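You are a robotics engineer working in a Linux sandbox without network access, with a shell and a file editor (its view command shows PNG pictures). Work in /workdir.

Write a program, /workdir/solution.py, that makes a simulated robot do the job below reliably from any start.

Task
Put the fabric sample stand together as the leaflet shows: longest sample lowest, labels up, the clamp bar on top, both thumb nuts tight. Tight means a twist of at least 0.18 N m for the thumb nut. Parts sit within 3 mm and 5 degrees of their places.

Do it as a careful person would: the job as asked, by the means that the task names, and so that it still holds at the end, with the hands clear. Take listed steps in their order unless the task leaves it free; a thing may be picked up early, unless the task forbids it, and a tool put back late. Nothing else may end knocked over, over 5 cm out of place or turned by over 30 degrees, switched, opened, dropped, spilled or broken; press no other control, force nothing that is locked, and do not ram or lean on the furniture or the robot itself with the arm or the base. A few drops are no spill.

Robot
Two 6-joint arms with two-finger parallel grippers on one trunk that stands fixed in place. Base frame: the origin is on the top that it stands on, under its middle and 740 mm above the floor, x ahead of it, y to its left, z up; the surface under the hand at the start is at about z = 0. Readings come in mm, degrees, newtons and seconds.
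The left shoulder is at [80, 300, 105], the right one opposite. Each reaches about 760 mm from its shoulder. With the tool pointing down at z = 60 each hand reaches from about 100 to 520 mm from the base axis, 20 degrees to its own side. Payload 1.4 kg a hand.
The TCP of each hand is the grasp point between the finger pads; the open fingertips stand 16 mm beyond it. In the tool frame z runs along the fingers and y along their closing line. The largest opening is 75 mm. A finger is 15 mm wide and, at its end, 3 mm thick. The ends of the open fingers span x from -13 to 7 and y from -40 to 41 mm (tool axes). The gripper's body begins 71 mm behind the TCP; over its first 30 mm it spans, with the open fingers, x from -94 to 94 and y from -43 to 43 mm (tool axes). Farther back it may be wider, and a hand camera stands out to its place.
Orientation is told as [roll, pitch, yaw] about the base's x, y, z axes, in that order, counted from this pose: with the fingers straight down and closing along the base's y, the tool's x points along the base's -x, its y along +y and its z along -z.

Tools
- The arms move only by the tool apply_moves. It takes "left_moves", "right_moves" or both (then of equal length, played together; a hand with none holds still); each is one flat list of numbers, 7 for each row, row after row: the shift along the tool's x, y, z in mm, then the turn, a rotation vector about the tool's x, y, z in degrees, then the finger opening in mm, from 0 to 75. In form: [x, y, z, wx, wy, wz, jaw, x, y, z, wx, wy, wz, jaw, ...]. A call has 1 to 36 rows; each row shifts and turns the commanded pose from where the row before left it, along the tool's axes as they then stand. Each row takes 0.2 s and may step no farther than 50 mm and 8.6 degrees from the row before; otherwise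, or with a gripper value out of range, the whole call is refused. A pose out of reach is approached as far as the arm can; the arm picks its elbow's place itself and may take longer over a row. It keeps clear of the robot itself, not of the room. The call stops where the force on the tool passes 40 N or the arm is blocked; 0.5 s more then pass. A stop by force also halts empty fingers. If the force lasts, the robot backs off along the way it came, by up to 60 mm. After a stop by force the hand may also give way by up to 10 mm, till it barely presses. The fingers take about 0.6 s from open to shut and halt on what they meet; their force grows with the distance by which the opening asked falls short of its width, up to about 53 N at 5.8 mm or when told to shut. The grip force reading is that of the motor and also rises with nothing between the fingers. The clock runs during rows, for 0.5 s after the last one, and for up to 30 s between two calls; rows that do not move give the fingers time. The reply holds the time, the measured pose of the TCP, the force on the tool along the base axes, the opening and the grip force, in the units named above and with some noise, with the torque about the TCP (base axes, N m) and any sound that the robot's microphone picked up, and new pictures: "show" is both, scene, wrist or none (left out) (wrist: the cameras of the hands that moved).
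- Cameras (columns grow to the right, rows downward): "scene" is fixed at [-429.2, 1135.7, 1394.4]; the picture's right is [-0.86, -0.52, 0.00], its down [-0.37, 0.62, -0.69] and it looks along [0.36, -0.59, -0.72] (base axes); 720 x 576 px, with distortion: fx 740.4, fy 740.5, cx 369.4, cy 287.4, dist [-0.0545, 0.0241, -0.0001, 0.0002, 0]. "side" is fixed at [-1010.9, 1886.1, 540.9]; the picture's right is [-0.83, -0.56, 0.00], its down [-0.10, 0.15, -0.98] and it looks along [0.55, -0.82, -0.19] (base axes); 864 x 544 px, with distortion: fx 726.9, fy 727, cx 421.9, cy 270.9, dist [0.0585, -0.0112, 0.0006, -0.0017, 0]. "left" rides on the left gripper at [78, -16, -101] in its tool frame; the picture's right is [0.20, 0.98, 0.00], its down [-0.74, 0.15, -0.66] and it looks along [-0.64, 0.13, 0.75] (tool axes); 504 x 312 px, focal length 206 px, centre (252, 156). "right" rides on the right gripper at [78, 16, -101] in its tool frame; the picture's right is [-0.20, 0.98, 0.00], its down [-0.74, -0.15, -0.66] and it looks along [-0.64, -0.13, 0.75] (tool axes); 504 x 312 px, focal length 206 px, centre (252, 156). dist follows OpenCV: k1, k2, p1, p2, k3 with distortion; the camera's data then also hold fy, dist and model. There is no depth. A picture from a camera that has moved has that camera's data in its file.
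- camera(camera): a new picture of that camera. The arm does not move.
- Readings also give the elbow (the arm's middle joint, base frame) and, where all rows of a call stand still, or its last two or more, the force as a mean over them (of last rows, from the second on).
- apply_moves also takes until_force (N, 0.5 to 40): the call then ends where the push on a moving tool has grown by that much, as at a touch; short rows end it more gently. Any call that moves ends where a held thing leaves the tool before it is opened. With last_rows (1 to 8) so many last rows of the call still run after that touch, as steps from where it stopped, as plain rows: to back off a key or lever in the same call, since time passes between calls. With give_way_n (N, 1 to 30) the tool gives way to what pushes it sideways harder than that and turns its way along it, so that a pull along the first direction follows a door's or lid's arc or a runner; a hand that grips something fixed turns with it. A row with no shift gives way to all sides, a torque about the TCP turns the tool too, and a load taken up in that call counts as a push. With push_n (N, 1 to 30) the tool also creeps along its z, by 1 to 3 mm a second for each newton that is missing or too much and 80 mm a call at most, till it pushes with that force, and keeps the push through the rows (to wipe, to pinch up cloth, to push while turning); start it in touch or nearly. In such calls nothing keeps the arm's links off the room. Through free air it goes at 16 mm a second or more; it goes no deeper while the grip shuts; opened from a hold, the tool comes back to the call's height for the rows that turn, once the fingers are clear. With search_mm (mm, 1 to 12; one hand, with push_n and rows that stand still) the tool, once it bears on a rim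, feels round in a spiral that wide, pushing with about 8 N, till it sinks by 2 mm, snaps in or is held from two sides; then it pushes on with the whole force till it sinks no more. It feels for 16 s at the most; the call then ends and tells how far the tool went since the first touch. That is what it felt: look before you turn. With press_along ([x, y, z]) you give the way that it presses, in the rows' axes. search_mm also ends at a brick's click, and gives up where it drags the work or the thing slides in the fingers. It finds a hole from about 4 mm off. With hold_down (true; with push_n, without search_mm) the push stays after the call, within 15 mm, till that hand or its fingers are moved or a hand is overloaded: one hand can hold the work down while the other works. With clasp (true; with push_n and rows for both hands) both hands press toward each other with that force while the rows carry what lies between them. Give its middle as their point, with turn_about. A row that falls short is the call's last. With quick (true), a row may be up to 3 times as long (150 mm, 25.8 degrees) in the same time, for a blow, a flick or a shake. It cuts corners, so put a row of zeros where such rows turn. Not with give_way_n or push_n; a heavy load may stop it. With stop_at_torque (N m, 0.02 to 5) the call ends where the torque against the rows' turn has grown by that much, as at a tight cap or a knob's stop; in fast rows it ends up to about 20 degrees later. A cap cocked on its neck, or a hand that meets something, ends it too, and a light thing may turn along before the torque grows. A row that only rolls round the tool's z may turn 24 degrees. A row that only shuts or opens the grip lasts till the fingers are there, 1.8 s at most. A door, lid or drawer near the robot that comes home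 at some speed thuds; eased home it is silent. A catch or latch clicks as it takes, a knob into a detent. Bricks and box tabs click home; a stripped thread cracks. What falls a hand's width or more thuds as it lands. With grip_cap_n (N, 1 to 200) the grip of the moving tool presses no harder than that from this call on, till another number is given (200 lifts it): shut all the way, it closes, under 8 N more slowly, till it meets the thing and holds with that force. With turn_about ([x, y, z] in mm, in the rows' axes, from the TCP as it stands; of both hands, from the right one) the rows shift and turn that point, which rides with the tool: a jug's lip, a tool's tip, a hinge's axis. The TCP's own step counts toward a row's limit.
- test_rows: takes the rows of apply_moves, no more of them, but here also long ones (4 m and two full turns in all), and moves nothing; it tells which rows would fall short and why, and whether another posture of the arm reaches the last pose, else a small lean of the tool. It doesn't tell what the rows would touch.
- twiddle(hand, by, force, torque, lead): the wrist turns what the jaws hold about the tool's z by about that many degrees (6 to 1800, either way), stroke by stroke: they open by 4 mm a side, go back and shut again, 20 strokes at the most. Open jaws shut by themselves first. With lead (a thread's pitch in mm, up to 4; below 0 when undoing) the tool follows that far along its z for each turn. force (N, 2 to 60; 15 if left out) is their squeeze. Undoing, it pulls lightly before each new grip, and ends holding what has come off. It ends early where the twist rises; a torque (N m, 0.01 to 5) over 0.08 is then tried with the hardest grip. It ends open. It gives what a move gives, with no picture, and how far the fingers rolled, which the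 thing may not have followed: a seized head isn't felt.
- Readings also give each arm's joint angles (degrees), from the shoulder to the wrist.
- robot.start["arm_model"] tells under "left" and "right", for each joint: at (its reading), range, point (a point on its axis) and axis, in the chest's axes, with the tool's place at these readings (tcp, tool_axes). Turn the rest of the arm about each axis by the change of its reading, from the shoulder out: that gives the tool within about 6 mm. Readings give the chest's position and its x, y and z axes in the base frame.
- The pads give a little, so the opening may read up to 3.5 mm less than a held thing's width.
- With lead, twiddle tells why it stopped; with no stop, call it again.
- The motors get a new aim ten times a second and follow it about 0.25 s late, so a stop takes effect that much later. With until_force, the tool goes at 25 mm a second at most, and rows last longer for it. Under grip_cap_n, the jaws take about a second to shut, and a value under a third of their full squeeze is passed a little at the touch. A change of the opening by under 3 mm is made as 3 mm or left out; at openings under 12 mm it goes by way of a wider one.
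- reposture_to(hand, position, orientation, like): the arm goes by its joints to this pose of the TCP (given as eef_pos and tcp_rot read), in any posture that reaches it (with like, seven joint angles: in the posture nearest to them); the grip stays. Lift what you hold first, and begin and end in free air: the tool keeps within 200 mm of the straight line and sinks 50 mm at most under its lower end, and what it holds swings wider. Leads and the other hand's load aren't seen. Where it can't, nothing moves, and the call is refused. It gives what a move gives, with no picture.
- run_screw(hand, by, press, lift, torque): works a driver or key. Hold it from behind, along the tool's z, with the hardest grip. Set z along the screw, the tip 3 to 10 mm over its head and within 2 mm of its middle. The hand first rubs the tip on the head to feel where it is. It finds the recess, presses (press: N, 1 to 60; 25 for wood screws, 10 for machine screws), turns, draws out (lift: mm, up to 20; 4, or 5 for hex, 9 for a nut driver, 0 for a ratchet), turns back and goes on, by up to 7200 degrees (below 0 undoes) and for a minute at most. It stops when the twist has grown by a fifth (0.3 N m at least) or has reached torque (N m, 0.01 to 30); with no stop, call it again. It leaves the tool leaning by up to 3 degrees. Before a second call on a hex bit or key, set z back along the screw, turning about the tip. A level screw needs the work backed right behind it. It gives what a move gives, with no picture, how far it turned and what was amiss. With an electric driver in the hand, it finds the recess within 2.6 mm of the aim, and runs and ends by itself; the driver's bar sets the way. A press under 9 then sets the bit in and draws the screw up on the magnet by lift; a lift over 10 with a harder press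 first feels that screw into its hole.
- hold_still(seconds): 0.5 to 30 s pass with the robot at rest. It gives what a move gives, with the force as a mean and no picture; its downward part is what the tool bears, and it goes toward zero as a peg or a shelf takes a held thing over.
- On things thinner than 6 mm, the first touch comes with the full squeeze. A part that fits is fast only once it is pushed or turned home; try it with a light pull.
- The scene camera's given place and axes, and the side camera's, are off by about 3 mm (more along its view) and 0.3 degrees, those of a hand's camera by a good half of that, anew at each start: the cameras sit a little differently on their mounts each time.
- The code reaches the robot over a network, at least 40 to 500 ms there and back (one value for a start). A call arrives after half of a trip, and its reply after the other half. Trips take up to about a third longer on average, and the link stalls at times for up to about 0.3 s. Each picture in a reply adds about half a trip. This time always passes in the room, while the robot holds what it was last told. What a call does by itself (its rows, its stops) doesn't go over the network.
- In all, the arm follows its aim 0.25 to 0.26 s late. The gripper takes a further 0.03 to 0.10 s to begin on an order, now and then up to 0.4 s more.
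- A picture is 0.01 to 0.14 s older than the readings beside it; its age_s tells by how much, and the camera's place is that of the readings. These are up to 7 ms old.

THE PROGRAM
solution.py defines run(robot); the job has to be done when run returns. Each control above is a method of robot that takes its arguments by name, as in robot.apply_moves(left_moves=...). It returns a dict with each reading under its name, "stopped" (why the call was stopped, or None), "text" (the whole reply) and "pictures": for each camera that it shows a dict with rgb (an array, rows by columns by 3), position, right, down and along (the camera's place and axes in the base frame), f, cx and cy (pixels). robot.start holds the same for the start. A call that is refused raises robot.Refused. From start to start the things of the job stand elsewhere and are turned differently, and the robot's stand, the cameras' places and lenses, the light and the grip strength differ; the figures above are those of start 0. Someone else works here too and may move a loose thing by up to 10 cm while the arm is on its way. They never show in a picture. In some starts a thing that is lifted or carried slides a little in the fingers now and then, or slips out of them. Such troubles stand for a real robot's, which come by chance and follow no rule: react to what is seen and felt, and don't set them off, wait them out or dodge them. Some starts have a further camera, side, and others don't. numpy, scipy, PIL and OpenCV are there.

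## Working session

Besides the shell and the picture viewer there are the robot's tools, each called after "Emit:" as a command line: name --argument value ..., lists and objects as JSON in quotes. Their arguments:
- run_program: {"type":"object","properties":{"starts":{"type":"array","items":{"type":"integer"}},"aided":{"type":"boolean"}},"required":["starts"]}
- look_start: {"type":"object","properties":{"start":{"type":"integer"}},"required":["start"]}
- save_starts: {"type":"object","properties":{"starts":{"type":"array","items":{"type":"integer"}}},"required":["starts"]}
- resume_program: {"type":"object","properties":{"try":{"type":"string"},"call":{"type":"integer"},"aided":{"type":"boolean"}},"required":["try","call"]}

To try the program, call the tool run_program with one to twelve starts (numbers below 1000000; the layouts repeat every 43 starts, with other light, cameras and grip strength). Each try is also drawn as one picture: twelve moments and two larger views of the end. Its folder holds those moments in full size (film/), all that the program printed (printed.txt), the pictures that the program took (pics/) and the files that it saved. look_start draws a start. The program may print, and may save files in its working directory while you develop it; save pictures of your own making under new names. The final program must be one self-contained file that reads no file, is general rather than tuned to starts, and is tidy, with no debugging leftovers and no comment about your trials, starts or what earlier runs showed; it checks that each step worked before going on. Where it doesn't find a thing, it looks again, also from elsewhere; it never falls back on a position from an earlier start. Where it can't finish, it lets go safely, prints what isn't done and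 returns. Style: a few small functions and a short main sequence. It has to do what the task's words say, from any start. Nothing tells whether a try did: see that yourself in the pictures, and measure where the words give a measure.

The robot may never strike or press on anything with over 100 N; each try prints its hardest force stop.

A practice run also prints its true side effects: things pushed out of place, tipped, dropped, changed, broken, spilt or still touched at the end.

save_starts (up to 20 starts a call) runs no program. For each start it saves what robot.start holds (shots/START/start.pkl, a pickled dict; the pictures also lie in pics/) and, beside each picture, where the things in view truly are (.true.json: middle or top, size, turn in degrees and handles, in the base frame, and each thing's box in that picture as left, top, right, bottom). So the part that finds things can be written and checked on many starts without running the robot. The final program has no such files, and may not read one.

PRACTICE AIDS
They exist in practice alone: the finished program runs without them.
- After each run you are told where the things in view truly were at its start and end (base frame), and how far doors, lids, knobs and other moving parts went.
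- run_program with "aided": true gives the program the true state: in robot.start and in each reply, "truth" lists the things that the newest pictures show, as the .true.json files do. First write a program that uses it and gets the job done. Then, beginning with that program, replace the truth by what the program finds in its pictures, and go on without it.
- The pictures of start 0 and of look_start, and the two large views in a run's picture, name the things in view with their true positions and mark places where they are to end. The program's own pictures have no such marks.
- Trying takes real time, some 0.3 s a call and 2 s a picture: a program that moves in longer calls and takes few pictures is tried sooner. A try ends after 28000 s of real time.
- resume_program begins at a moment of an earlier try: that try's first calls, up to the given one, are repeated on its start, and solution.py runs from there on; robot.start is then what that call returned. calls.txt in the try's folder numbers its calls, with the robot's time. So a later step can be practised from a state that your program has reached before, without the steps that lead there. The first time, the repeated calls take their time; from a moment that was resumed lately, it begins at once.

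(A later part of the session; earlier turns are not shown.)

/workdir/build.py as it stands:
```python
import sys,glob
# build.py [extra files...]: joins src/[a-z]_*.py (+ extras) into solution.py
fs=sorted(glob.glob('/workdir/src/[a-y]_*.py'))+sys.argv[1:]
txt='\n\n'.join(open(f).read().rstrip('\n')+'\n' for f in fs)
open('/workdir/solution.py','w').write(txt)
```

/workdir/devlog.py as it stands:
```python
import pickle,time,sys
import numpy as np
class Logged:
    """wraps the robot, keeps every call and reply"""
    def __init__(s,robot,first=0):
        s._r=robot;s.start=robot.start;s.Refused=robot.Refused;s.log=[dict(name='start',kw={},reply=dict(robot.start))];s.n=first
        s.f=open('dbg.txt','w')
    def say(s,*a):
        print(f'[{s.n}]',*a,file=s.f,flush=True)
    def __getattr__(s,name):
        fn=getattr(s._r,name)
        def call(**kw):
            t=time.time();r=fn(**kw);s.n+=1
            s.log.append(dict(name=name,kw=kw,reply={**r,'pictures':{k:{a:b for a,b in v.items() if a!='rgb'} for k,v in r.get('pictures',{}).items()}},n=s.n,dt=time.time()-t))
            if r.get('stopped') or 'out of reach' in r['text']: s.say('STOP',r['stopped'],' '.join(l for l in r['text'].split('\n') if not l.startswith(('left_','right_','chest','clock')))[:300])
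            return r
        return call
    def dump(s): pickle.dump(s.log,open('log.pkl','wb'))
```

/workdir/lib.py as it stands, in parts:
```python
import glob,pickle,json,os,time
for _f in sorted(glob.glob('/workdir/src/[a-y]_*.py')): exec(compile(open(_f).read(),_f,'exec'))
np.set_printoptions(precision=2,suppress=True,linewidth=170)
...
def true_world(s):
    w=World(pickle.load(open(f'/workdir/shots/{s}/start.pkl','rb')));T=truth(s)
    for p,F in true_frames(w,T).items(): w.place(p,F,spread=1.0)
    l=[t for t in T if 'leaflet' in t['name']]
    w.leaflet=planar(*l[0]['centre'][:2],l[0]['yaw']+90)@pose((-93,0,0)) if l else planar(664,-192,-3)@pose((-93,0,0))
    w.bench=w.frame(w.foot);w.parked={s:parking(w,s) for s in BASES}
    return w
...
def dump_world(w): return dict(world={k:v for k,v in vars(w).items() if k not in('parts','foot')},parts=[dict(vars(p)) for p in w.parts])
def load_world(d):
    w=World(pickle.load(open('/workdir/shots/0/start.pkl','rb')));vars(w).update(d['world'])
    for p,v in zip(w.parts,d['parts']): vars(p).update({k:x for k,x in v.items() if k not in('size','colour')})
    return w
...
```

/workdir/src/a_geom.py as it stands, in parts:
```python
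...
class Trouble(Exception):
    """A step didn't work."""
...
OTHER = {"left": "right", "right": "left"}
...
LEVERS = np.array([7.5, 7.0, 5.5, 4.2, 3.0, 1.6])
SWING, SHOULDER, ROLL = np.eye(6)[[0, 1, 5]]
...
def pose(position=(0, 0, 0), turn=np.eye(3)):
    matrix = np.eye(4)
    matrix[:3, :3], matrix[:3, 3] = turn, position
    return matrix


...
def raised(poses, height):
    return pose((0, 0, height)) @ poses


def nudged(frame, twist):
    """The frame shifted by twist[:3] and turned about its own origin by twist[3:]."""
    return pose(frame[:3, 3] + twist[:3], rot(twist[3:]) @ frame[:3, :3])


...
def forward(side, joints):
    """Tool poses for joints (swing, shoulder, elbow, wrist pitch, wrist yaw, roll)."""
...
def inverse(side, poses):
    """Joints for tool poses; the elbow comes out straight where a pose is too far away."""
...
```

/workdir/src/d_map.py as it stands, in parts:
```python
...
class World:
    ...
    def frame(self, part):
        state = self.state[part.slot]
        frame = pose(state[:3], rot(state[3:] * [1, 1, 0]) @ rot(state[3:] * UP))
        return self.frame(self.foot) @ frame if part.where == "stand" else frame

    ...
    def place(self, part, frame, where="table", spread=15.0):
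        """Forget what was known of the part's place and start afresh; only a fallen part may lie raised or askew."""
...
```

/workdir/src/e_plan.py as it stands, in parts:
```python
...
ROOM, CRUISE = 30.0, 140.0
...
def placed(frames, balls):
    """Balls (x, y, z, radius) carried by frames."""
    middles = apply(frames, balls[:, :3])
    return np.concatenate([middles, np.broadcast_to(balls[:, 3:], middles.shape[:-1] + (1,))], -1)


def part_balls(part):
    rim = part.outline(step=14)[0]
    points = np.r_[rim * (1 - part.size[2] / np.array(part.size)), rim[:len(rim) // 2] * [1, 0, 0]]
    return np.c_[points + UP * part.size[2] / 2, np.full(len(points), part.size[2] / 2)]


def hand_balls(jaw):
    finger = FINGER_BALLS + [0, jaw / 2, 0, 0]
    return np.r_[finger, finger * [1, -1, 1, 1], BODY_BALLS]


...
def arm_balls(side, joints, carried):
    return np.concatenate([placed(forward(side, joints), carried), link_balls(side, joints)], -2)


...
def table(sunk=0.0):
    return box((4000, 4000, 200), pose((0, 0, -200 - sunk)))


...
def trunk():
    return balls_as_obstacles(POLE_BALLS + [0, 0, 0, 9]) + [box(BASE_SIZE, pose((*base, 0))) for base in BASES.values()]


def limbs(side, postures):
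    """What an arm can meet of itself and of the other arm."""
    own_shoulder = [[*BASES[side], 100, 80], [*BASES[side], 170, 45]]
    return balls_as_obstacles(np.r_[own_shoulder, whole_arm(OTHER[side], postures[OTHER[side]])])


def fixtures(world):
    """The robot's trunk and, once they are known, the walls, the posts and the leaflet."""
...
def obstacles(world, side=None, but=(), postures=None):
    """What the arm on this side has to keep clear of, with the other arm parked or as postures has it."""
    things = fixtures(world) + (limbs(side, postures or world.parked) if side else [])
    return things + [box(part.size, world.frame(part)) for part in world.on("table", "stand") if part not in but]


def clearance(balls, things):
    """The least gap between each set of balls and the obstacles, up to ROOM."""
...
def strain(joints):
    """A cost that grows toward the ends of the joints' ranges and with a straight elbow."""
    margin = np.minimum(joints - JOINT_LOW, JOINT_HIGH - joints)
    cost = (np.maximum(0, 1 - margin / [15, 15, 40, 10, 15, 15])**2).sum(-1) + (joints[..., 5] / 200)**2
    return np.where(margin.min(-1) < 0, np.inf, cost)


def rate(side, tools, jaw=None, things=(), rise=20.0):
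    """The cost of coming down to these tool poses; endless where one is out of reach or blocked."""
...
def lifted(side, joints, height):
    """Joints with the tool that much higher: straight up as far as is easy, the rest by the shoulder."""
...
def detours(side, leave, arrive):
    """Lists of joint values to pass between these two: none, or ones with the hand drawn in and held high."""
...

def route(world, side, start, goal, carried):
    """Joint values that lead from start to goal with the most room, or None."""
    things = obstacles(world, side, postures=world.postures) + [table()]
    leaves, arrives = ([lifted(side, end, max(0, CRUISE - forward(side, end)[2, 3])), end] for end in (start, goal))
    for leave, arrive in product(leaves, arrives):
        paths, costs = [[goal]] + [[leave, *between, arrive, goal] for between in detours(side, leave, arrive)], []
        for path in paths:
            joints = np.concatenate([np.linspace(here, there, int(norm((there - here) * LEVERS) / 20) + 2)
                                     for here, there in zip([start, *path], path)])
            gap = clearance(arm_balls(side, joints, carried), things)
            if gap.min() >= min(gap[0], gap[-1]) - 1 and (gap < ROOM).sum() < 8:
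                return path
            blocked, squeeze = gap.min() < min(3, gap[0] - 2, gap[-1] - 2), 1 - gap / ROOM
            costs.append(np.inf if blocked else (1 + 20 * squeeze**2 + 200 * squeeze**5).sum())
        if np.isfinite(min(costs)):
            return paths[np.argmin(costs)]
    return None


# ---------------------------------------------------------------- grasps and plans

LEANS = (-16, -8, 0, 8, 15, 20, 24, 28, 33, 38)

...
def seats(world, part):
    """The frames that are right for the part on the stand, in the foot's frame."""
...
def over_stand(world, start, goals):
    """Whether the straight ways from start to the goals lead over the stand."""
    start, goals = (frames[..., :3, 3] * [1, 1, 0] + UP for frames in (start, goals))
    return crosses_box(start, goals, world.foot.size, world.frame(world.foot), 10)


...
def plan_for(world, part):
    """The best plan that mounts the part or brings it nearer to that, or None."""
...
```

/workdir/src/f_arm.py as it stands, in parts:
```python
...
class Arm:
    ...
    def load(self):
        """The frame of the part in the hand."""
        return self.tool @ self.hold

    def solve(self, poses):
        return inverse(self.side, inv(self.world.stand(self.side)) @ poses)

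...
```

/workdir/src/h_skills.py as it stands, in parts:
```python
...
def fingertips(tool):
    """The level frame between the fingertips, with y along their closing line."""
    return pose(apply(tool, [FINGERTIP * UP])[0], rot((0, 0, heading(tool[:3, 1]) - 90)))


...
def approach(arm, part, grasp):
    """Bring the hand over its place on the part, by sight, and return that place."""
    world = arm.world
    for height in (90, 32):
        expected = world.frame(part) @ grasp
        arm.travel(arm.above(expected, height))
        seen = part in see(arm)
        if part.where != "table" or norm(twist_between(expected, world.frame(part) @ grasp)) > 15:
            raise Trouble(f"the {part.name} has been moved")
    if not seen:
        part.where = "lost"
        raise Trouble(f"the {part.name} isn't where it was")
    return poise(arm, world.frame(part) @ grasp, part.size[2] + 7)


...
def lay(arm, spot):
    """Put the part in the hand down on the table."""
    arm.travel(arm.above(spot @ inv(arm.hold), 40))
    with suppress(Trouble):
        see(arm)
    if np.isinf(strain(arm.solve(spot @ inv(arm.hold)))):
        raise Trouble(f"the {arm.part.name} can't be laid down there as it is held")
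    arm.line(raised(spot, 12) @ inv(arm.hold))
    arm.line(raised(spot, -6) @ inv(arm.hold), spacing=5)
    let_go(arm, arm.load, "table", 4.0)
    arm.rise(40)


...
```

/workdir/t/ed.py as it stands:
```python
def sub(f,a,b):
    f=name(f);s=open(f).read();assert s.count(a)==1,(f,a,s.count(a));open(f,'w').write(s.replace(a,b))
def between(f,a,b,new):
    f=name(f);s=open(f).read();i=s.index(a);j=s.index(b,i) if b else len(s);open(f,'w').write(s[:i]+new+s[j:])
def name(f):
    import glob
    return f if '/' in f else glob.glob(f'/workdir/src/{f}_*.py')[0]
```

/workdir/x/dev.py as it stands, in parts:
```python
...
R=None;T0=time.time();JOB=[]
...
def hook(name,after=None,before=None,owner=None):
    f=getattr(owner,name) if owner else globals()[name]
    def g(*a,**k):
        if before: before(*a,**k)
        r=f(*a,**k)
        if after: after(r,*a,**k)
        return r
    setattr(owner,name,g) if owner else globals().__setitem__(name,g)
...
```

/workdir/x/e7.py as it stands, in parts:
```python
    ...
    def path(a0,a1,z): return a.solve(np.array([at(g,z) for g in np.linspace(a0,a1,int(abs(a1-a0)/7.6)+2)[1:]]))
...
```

```bash
cd /workdir; export OMP_NUM_THREADS=1 OPENBLAS_NUM_THREADS=1; cat > t/routeset.py <<'E'
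import sys;sys.path.insert(0,'/workdir')
from lib import *
import copy
# routeset.py a b : simulated sequence of travels for layouts, with parts moved at random in later rounds
out=[];rng=np.random.default_rng(int(sys.argv[1]))
for s in range(int(sys.argv[1]),int(sys.argv[2])):
    w=true_world(s%43);w.postures=dict(w.parked);Q=dict(w.parked)
    if s>=43:
        for p in w.parts[1:]:
            for _ in range(30):
                F=nudged(w.frame(p),np.r_[rng.normal(0,45,2),0,0,0,rng.normal(0,20)])
                if clearance(placed(F,part_balls(p)),obstacles(w,but=[p]))>3 and F[0,3]>60: w.place(p,F,spread=1.);break
    def go(side,goal,jaw,p=None,hold=None,tag=''):
        o=OTHER[side]
        if norm(Q[o]-w.parked[o])>8: go(o,w.parked[o],60,tag='park') if tag!='park' else None
        out.append(dict(s=s,w=copy.deepcopy(dump_world(w)),side=side,start=Q[side],goal=goal,jaw=jaw,part=p and w.parts.index(p),hold=hold,tag=tag))
        Q[side]=w.postures[side]=goal
    for p in w.parts[1:]:
        for k in range(4):
            pl=plan_for(w,p)
            if pl is None: break
            sd=pl.side;T=w.frame(p)@pl.grasp;q=inverse(sd,T);jaw=0 if pl.action=='drag' else p.opening
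            go(sd,lifted(sd,q,90),jaw,tag='to90');go(sd,lifted(sd,q,32),jaw,tag='to32');Q[sd]=lifted(sd,q,40)
            hold=inv(pl.grasp)
            if pl.action in('drag','turn'):
                w.place(p,pl.target if pl.action!='turn' else pose(fingertips(pl.target)[:3,3]));Q[sd]=w.postures[sd]=lifted(sd,inverse(sd,pl.target@pl.grasp if pl.action=='drag' else pl.target),40);continue
            p.where='hand'
            if pl.action=='lay':
                go(sd,lifted(sd,inverse(sd,pl.target@pl.grasp),40),p.size[1],p,hold,'lay');w.place(p,pl.target);continue
            seat=pl.target;on_top=raised(seat,98-seat[2,3]);foot=w.frame(w.foot)
            st=np.array([foot@pose((-b,a,16))@on_top@pl.grasp for b,a in product((0,25,50),(-105,105))])
            c=np.arange(6)//2/4+rate(sd,st,0,obstacles(w,sd),rise=0)+1.5*over_stand(w,w.frame(p),st@hold)
            go(sd,inverse(sd,st[c.argmin()]),p.size[1],p,hold,'station')
            if s%3==0 and np.isfinite(c[c.argmin()^1]): go(sd,inverse(sd,st[c.argmin()^1]),p.size[1],p,hold,'station2')
            Q[sd]=w.postures[sd]=inverse(sd,raised(foot@on_top@pl.grasp,15));break
        w.place(p,w.frame(w.foot)@seats(w,p)[0],'stand')
    print(s,len(out),flush=True)
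pickle.dump(out,open(f't/routes{sys.argv[1]}.pkl','wb'))
E
(timeout 560 python3 t/routeset.py 0 43 > /tmp/r0.txt 2>&1 &  timeout 560 python3 t/routeset.py 43 86 > /tmp/r1.txt 2>&1; wait); tail -n 3 /tmp/r0.txt /tmp/r1.txt
```

```text
==> /tmp/r0.txt <==
40 1766
41 1812
42 1856

==> /tmp/r1.txt <==
83 1814
84 1857
85 1900
```

```bash
cd /workdir; export OMP_NUM_THREADS=1 OPENBLAS_NUM_THREADS=1; python3 - <<'E'
import sys;sys.path.insert(0,'t')
from ed import *
s=open('src/e_plan.py').read();i=s.index('def route(');j=s.index('# ---',i)
open('t/oldroute.py','w').write(s[i:j].replace('def route(','def old_route('))
between('e','def route(','# ---------------------------------------------------------------- grasps','''def route(world, side, start, goal, carried):
    """Joint values that lead from start to goal with the most room, or None; only its two ends may be tight."""
    things = obstacles(world, side, postures=world.postures) + [table()]
    levers = LEVERS + np.radians(np.maximum(0, norm(carried[:, :2], axis=1).max() - 60)) * [0.5, 0, 0, 0, 0, 1]
    leaves, arrives = ([lifted(side, end, max(0, CRUISE - forward(side, end)[2, 3])), end] for end in (start, goal))
    for leave, arrive in product(leaves, arrives):
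        paths, costs = [[goal]] + [[leave, *between, arrive, goal] for between in detours(side, leave, arrive)], []
        for path in paths:
            joints = np.concatenate([np.linspace(here, there, int(norm((there - here) * levers) / 20) + 2)
                                     for here, there in zip([start, *path], path)])
            gap = clearance(arm_balls(side, joints, carried), things)
            gained = np.minimum(np.maximum.accumulate(gap), np.maximum.accumulate(gap[::-1])[::-1])
            if (gap >= gained - 1).all() and (gap < ROOM).sum() < 8:
                return path
            blocked, squeeze = (gap < np.minimum(3, np.minimum(gained, 1.5 * gained) - 2)).any(), 1 - gap / ROOM
            costs.append(np.inf if blocked else (1 + 20 * squeeze**2 + 200 * squeeze**5).sum())
        if np.isfinite(min(costs)):
            return paths[np.argmin(costs)]
    return None


''')
E
cat > t/routetest.py <<'E'
import sys;sys.path.insert(0,'/workdir')
from lib import *
exec(open('t/oldroute.py').read())
D=pickle.load(open(f't/routes{sys.argv[1]}.pkl','rb'));W=load_world(D[0]['w'])
def dense(p):
    xs=np.arange(-p.size[0]/2+4,p.size[0]/2-3,6.);ys=np.linspace(-p.size[1]/2+4,p.size[1]/2-4,8)
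    return part_balls(p) if p.kind=='nut' else np.array([[x,y,p.size[2]/2,p.size[2]/2] for x in xs for y in ys])
def judge(w,d,path,car):
    if path is None: return None
    J=np.concatenate([np.linspace(a,b,int(norm((b-a)*(LEVERS+2*ROLL))/8)+2) for a,b in zip([d['start'],*path],path)])
    B=arm_balls(d['side'],J,car);fx=fixtures(w)[len(trunk()):]
    groups=dict(posts=fx[2:4],room=fx[:2]+fx[4:],parts=obstacles(w)[len(fixtures(w)):],body=trunk()+limbs(d['side'],w.postures))
    o={}
    for k,t in groups.items():
        g=clearance(B,t)
        if g.min()<min(g[0],g[-1],12)-2: o[k]=(round(g.min()),round(min(g[0],g[-1])))
    return o
res=[];T=[0,0]
for i,d in enumerate(D):
    vars(W).update(d['w']['world'])
    for p,v in zip(W.parts,d['w']['parts']): vars(p).update(v)
    car=fine=hand_balls(d['jaw'])
    if d['part']: p=W.parts[d['part']];car,fine=np.r_[car,placed(d['hold'],part_balls(p))],np.r_[car,placed(d['hold'],dense(p))]
    P=[]
    for k,f in enumerate((old_route,route)):
        t0=time.time();P.append(f(W,d['side'],d['start'],d['goal'],car));T[k]+=time.time()-t0
    a=judge(W,d,P[0],fine);same=P[0] is not None and P[1] is not None and len(P[0])==len(P[1]) and np.allclose(P[0],P[1])
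    b=a if same else judge(W,d,P[1],fine)
    if a!={} or b!={}: print(i,d['s'],d['tag'],d['part'],'OLD',a,'NEW','same' if same else b,flush=True)
print(T,len(D))
E
(timeout 560 python3 t/routetest.py 0 > /tmp/r0.txt 2>&1 &  timeout 560 python3 t/routetest.py 43 > /tmp/r1.txt 2>&1; wait); wc -l /tmp/r0.txt /tmp/r1.txt; cat /tmp/r0.txt /tmp/r1.txt | cut -c1-160 | head -90
```

```text
   8 /tmp/r0.txt
   8 /tmp/r1.txt
  16 total
Traceback (most recent call last):
  File "/workdir/t/routetest.py", line 26, in <module>
    t0=time.time();P.append(f(W,d['side'],d['start'],d['goal'],car));T[k]+=time.time()-t0
                            ~^^^^^^^^^^^^^^^^^^^^^^^^^^^^^^^^^^^^^^
  File "/workdir/src/e_plan.py", line 168, in route
    levers = LEVERS + np.radians(np.maximum(0, norm(carried[:, :2], axis=1).max() - 60)) * [0.5, 0, 0, 0, 0, 1]
                      ~~~~~~~~~~~~~~~~~~~~~~~~~~~~~~~~~~~~~~~~~~~~~~~~~~~~~~~~~~~~~~~~~~~^~~~~~~~~~~~~~~~~~~~~~
TypeError: can't multiply sequence by non-int of type 'numpy.float64'
Traceback (most recent call last):
  File "/workdir/t/routetest.py", line 26, in <module>
    t0=time.time();P.append(f(W,d['side'],d['start'],d['goal'],car));T[k]+=time.time()-t0
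                            ~^^^^^^^^^^^^^^^^^^^^^^^^^^^^^^^^^^^^^^
  File "/workdir/src/e_plan.py", line 168, in route
    levers = LEVERS + np.radians(np.maximum(0, norm(carried[:, :2], axis=1).max() - 60)) * [0.5, 0, 0, 0, 0, 1]
                      ~~~~~~~~~~~~~~~~~~~~~~~~~~~~~~~~~~~~~~~~~~~~~~~~~~~~~~~~~~~~~~~~~~~^~~~~~~~~~~~~~~~~~~~~~
TypeError: can't multiply sequence by non-int of type 'numpy.float64'
```

```bash
cd /workdir; export OMP_NUM_THREADS=1 OPENBLAS_NUM_THREADS=1; python3 - <<'E'
import sys;sys.path.insert(0,'t')
from ed import *
sub('e','levers = LEVERS + np.radians(np.maximum(0, norm(carried[:, :2], axis=1).max() - 60)) * [0.5, 0, 0, 0, 0, 1]','levers = LEVERS + ROLL * np.radians(norm(carried[:, :2], axis=1).max())')
E
(timeout 560 python3 t/routetest.py 0 > /tmp/r0.txt 2>&1 &  timeout 560 python3 t/routetest.py 43 > /tmp/r1.txt 2>&1; wait); wc -l /tmp/r0.txt /tmp/r1.txt; cat /tmp/r0.txt /tmp/r1.txt | cut -c1-160 | head -90
```

```text
  3 /tmp/r0.txt
  2 /tmp/r1.txt
  5 total
1227 28 lay 8 OLD {'body': (5, 20)} NEW same
1270 29 lay 8 OLD {'body': (-3, 15)} NEW {'room': (-13, -9)}
[37.117263078689575, 38.86083698272705] 1856
1881 85 lay 6 OLD {'room': (4, 8), 'body': (6, 13)} NEW same
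[37.76675200462341, 39.19682240486145] 1900
```

```bash
cd /workdir; export OMP_NUM_THREADS=1 OPENBLAS_NUM_THREADS=1; cat > t/routeends.py <<'E'
import sys;sys.path.insert(0,'/workdir')
from lib import *
np.set_printoptions(precision=0)
for f in sys.argv[1:]:
  D=pickle.load(open(f't/routes{f}.pkl','rb'));W=load_world(D[0]['w'])
  for i,d in enumerate(D):
    vars(W).update(d['w']['world'])
    for p,v in zip(W.parts,d['w']['parts']): vars(p).update(v)
    car=hand_balls(d['jaw']);n=len(car)
    if d['part']: p=W.parts[d['part']];car=np.r_[car,placed(d['hold'],part_balls(p))]
    fx=fixtures(W)[len(trunk()):]
    groups=dict(posts=fx[2:4],wall=fx[:2],leaf=fx[4:],parts=obstacles(W)[len(fixtures(W)):],body=trunk()+limbs(d['side'],W.postures))
    for e in('start','goal'):
        B=arm_balls(d['side'],d[e],car)
        for k,t in groups.items():
            g=clearance(B[:,None],t)
            if g.min()<(1 if k!='body' else -4): print(f,i,d['s'],d['tag'],d['part'],e,k,round(g.min()),'ball',g.argmin(),'hand' if g.argmin()<n else 'part' if g.argmin()<len(car) else 'link',B[g.argmin()],d[e])
E
python3 t/routeends.py 0 43 | cut -c1-170 > /tmp/e.txt; wc -l /tmp/e.txt; head -70 /tmp/e.txt
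```

```text
12 /tmp/e.txt
0 79 1 station 9 start body -11 ball 77 part [103. 188.  48.   8.] [81. 36. 75. 49. 19. 41.]
0 174 4 station 2 start body -10 ball 80 part [ 35. 191.  44.   4.] [77. 44. 60. 77. 24. 92.]
0 623 14 lay 7 start body -5 ball 46 part [ 105. -413.   44.    4.] [-78.   2. 124.  69.   5. -19.]
0 1268 29 to90 None goal wall -15 ball 37 link [  59. -375.  351.   65.] [ 89. -21. 125.  63.   9.  34.]
0 1269 29 to32 None start wall -15 ball 37 link [  59. -375.  351.   65.] [ 89. -21. 125.  63.   9.  34.]
0 1269 29 to32 None goal wall -7 ball 37 link [  59. -367.  354.   65.] [ 89. -19. 137.  50.   9.  34.]
0 1270 29 lay 8 start wall -9 ball 76 link [  59. -369.  354.   65.] [ 89. -20. 136.  52.   9.  34.]
0 1478 34 lay 3 start body -5 ball 73 part [105. 191.  44.   4.] [ 13. -11. 136.  68. -10.  39.]
0 1622 37 to90 None goal body -20 ball 33 hand [ 79. 284. 207.  20.] [-25. -33. 129.  76.  -6.   7.]
0 1623 37 to32 None start body -20 ball 33 hand [ 79. 284. 207.  20.] [-25. -33. 129.  76.  -6.   7.]
43 1585 78 to90 None goal body -4 ball 19 hand [ 290. -269.  201.   15.] [-64.  54.  36.  54.   1.   2.]
43 1586 78 to32 None start body -4 ball 19 hand [ 290. -269.  201.   15.] [-64.  54.  36.  54.   1.   2.]
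```

```bash
cd /workdir; cat t/moved.py; cat t/slips2.py; ls runs | grep -E "^03[3-5]" | tr '\n' ' '
```

```text
import sys;sys.path.insert(0,'/workdir')
from lib import *
# jumps of things that lie on the table, seen in the truth
for d in sorted(sum((glob.glob(f'runs/{a}_start*') for a in sys.argv[1:]),[])):
    if not os.path.exists(d+'/log.pkl'): continue
    L=pickle.load(open(d+'/log.pkl','rb'));last={};o=[];up=set()
    for e in L:
        for t in e['reply'].get('truth',[]):
            if 'nut' in t['name']: continue
            k=(t['name'][:12],t['size'][1]);c=np.array(t['centre'])
            if k in last:
                if c[2]>last[k][0][2]+8: up.add(k)
                elif k not in up and (norm(c-last[k][0])>8): o.append(f"{k} n{last[k][2]}-{e.get('n')} {norm(c-last[k][0]):.0f}mm {wrap(t['yaw']-last[k][1]):.0f}deg")
            last[k]=c,t['yaw'],e.get('n')
    print(d[5:],o)
import pickle,glob,re,os,sys
for d in sorted(glob.glob('/workdir/runs/0[23]*_start*')):
    if not os.path.exists(d+'/dbg.txt') or 'left the tool' not in open(d+'/dbg.txt').read(): continue
    if not os.path.exists(d+'/log.pkl'): continue
    L=pickle.load(open(d+'/log.pkl','rb'));lines=open(d+'/dbg.txt').read().split('\n');byn={e.get('n'):e for e in L}
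    g=None;name=None;grips=0
    for l in lines:
        m=re.match(r'\[(\d+)\] (.*)',l)
        if not m: continue
        n=int(m[1])
        if m[2].startswith('PLAN'): name=m[2].split()[2]+m[2].split()[3][:3];taps=0
        if m[2].startswith('  grip'): g=n
        if m[2].startswith('  tap'): taps+=1
        if 'left the tool' in l and g:
            r=byn[n]['reply'];s='left' if 'left hand' in l else 'right'
            print(d[-12:],n,name,'calls',n-g,'dt %.0f'%(r['clock']-byn[g]['reply']['clock']),'taps',taps,'z',r[s+'_eef_pos'][2],re.search(r'row \d+',l)[0],'of',len(byn[n]['kw'].get(s+'_moves',[]))//7)
033_start302 033_start315 033_start319 033_start323 033_start327 033_start328 033_start329 033_start332 033_start335 033_start338 033_start339 033_start341 034_start346 034_start349 034_start352 034_start354 034_start358 034_start361 034_start365 034_start369 034_start373 034_start378 034_start380 034_start381 035_start388 035_start392 035_start401 035_start405 035_start409 035_start413 035_start415 035_start421 035_start424 035_start425 035_start427 035_start467 
```

```bash
cd /workdir; export OMP_NUM_THREADS=1 OPENBLAS_NUM_THREADS=1; python3 t/moved.py 031 033 034 035 | cut -c1-420; grep -n "stop" runs/036_start476/calls.txt | head
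```

```text
031_start259 []
031_start262 []
031_start264 ["('fabric sampl', 187.0) n71-72 13mm -6deg", "('sample stand', 280.0) n71-72 57mm -13deg", "('sample stand', 193.0) n71-89 62mm 29deg", "('sample stand', 280.0) n156-157 65mm -28deg", "('fabric sampl', 145.0) n178-179 51mm -17deg", "('fabric sampl', 145.0) n211-212 22mm -9deg", "('fabric sampl', 124.0) n224-225 13mm -1deg"]
031_start270 []
031_start272 []
031_start276 ["('fabric sampl', 145.0) n173-174 265mm -4deg"]
031_start284 []
031_start286 ["('fabric sampl', 229.0) n77-78 56mm 0deg"]
031_start292 ["('sample stand', 193.0) n73-74 21mm 1deg", "('fabric sampl', 145.0) n246-247 45mm -18deg"]
031_start295 []
031_start296 []
031_start298 ["('fabric sampl', 166.0) n109-110 86mm 6deg", "('fabric sampl', 145.0) n220-221 276mm 28deg"]
033_start302 []
033_start315 []
033_start319 ["('fabric sampl', 145.0) n190-191 268mm 0deg"]
033_start323 ["('fabric sampl', 145.0) n183-184 117mm -20deg"]
033_start327 []
033_start328 ["('fabric sampl', 208.0) n85-86 76mm -1deg", "('clamp bar', 102.0) n257-258 9mm -8deg"]
033_start329 []
033_start332 ["('clamp bar', 102.0) n312-313 65mm 0deg"]
033_start335 ["('fabric sampl', 145.0) n176-177 68mm -17deg", "('fabric sampl', 145.0) n211-212 270mm -2deg", "('clamp bar', 102.0) n277-278 198mm 52deg"]
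033_start338 []
033_start339 []
033_start341 ["('fabric sampl', 145.0) n194-195 8mm 0deg", "('fabric sampl', 145.0) n212-213 268mm 0deg"]
034_start346 ["('fabric sampl', 250.0) n21-22 74mm 15deg"]
034_start349 []
034_start352 ["('clamp bar', 102.0) n49-50 82mm 0deg"]
034_start354 ["('fabric sampl', 229.0) n48-49 54mm 0deg"]
034_start358 ["('fabric sampl', 250.0) n28-29 93mm 4deg"]
034_start361 ["('fabric sampl', 229.0) n124-125 89mm -2deg"]
034_start365 []
034_start369 []
034_start373 []
034_start378 ["('fabric sampl', 145.0) n233-234 126mm -25deg", "('fabric sampl', 145.0) n251-252 208mm -34deg", "('clamp bar', 102.0) n336-337 201mm 54deg"]
034_start380 []
034_start381 []
035_start388 []
035_start392 []
035_start401 []
035_start405 ["('fabric sampl', 145.0) n221-222 266mm 0deg"]
035_start409 ["('fabric sampl', 145.0) n334-335 135mm 0deg"]
035_start413 []
035_start415 []
035_start421 ["('fabric sampl', 145.0) n588-589 138mm -19deg", "('fabric sampl', 145.0) n606-607 194mm -10deg", "('clamp bar', 102.0) n672-673 204mm 51deg"]
035_start424 []
035_start425 []
035_start427 []
035_start467 ["('fabric sampl', 124.0) n216-217 63mm 5deg"]
```

```bash
cd /workdir; export OMP_NUM_THREADS=1 OPENBLAS_NUM_THREADS=1; python3 - <<'E'
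import sys;sys.path.insert(0,'t')
from ed import *
sub('h','''    if np.isinf(strain(arm.solve(spot @ inv(arm.hold)))):
        raise Trouble(f"the {arm.part.name} can't be laid down there as it is held")
''','''    taken = clearance(placed(spot, part_balls(arm.part)), obstacles(arm.world)) < 3
    if taken or np.isinf(strain(arm.solve(spot @ inv(arm.hold)))):
        raise Trouble(f"the {arm.part.name} can't be laid down there")
''')
sub('h','''    if not seen:
        part.where = "lost"
''','''    if not seen:
        part.where, part.fallen = "lost", part.fallen or len(part.tried) > 1
''')
E
cat >> x/dev.py <<'E'
def _route(r,w,side,start,goal,car):
    if r is None: return R.say('  ROUTE none',start,goal)
    J=np.concatenate([np.linspace(a,b,int(norm((b-a)*(LEVERS+2*ROLL))/10)+2) for a,b in zip([start,*r],r)])
    g=clearance(arm_balls(side,J,car),obstacles(w,side,postures=w.postures)+[table()])
    if g.min()<min(g[0],g[-1],14)-2 or g.min()<-3: R.say('  ROUTE tight',len(r),round(g.min()),'ends',g[[0,-1]])
hook('route',_route)
E
python3 build.py x/dev.py
```

```text
(no output)
```

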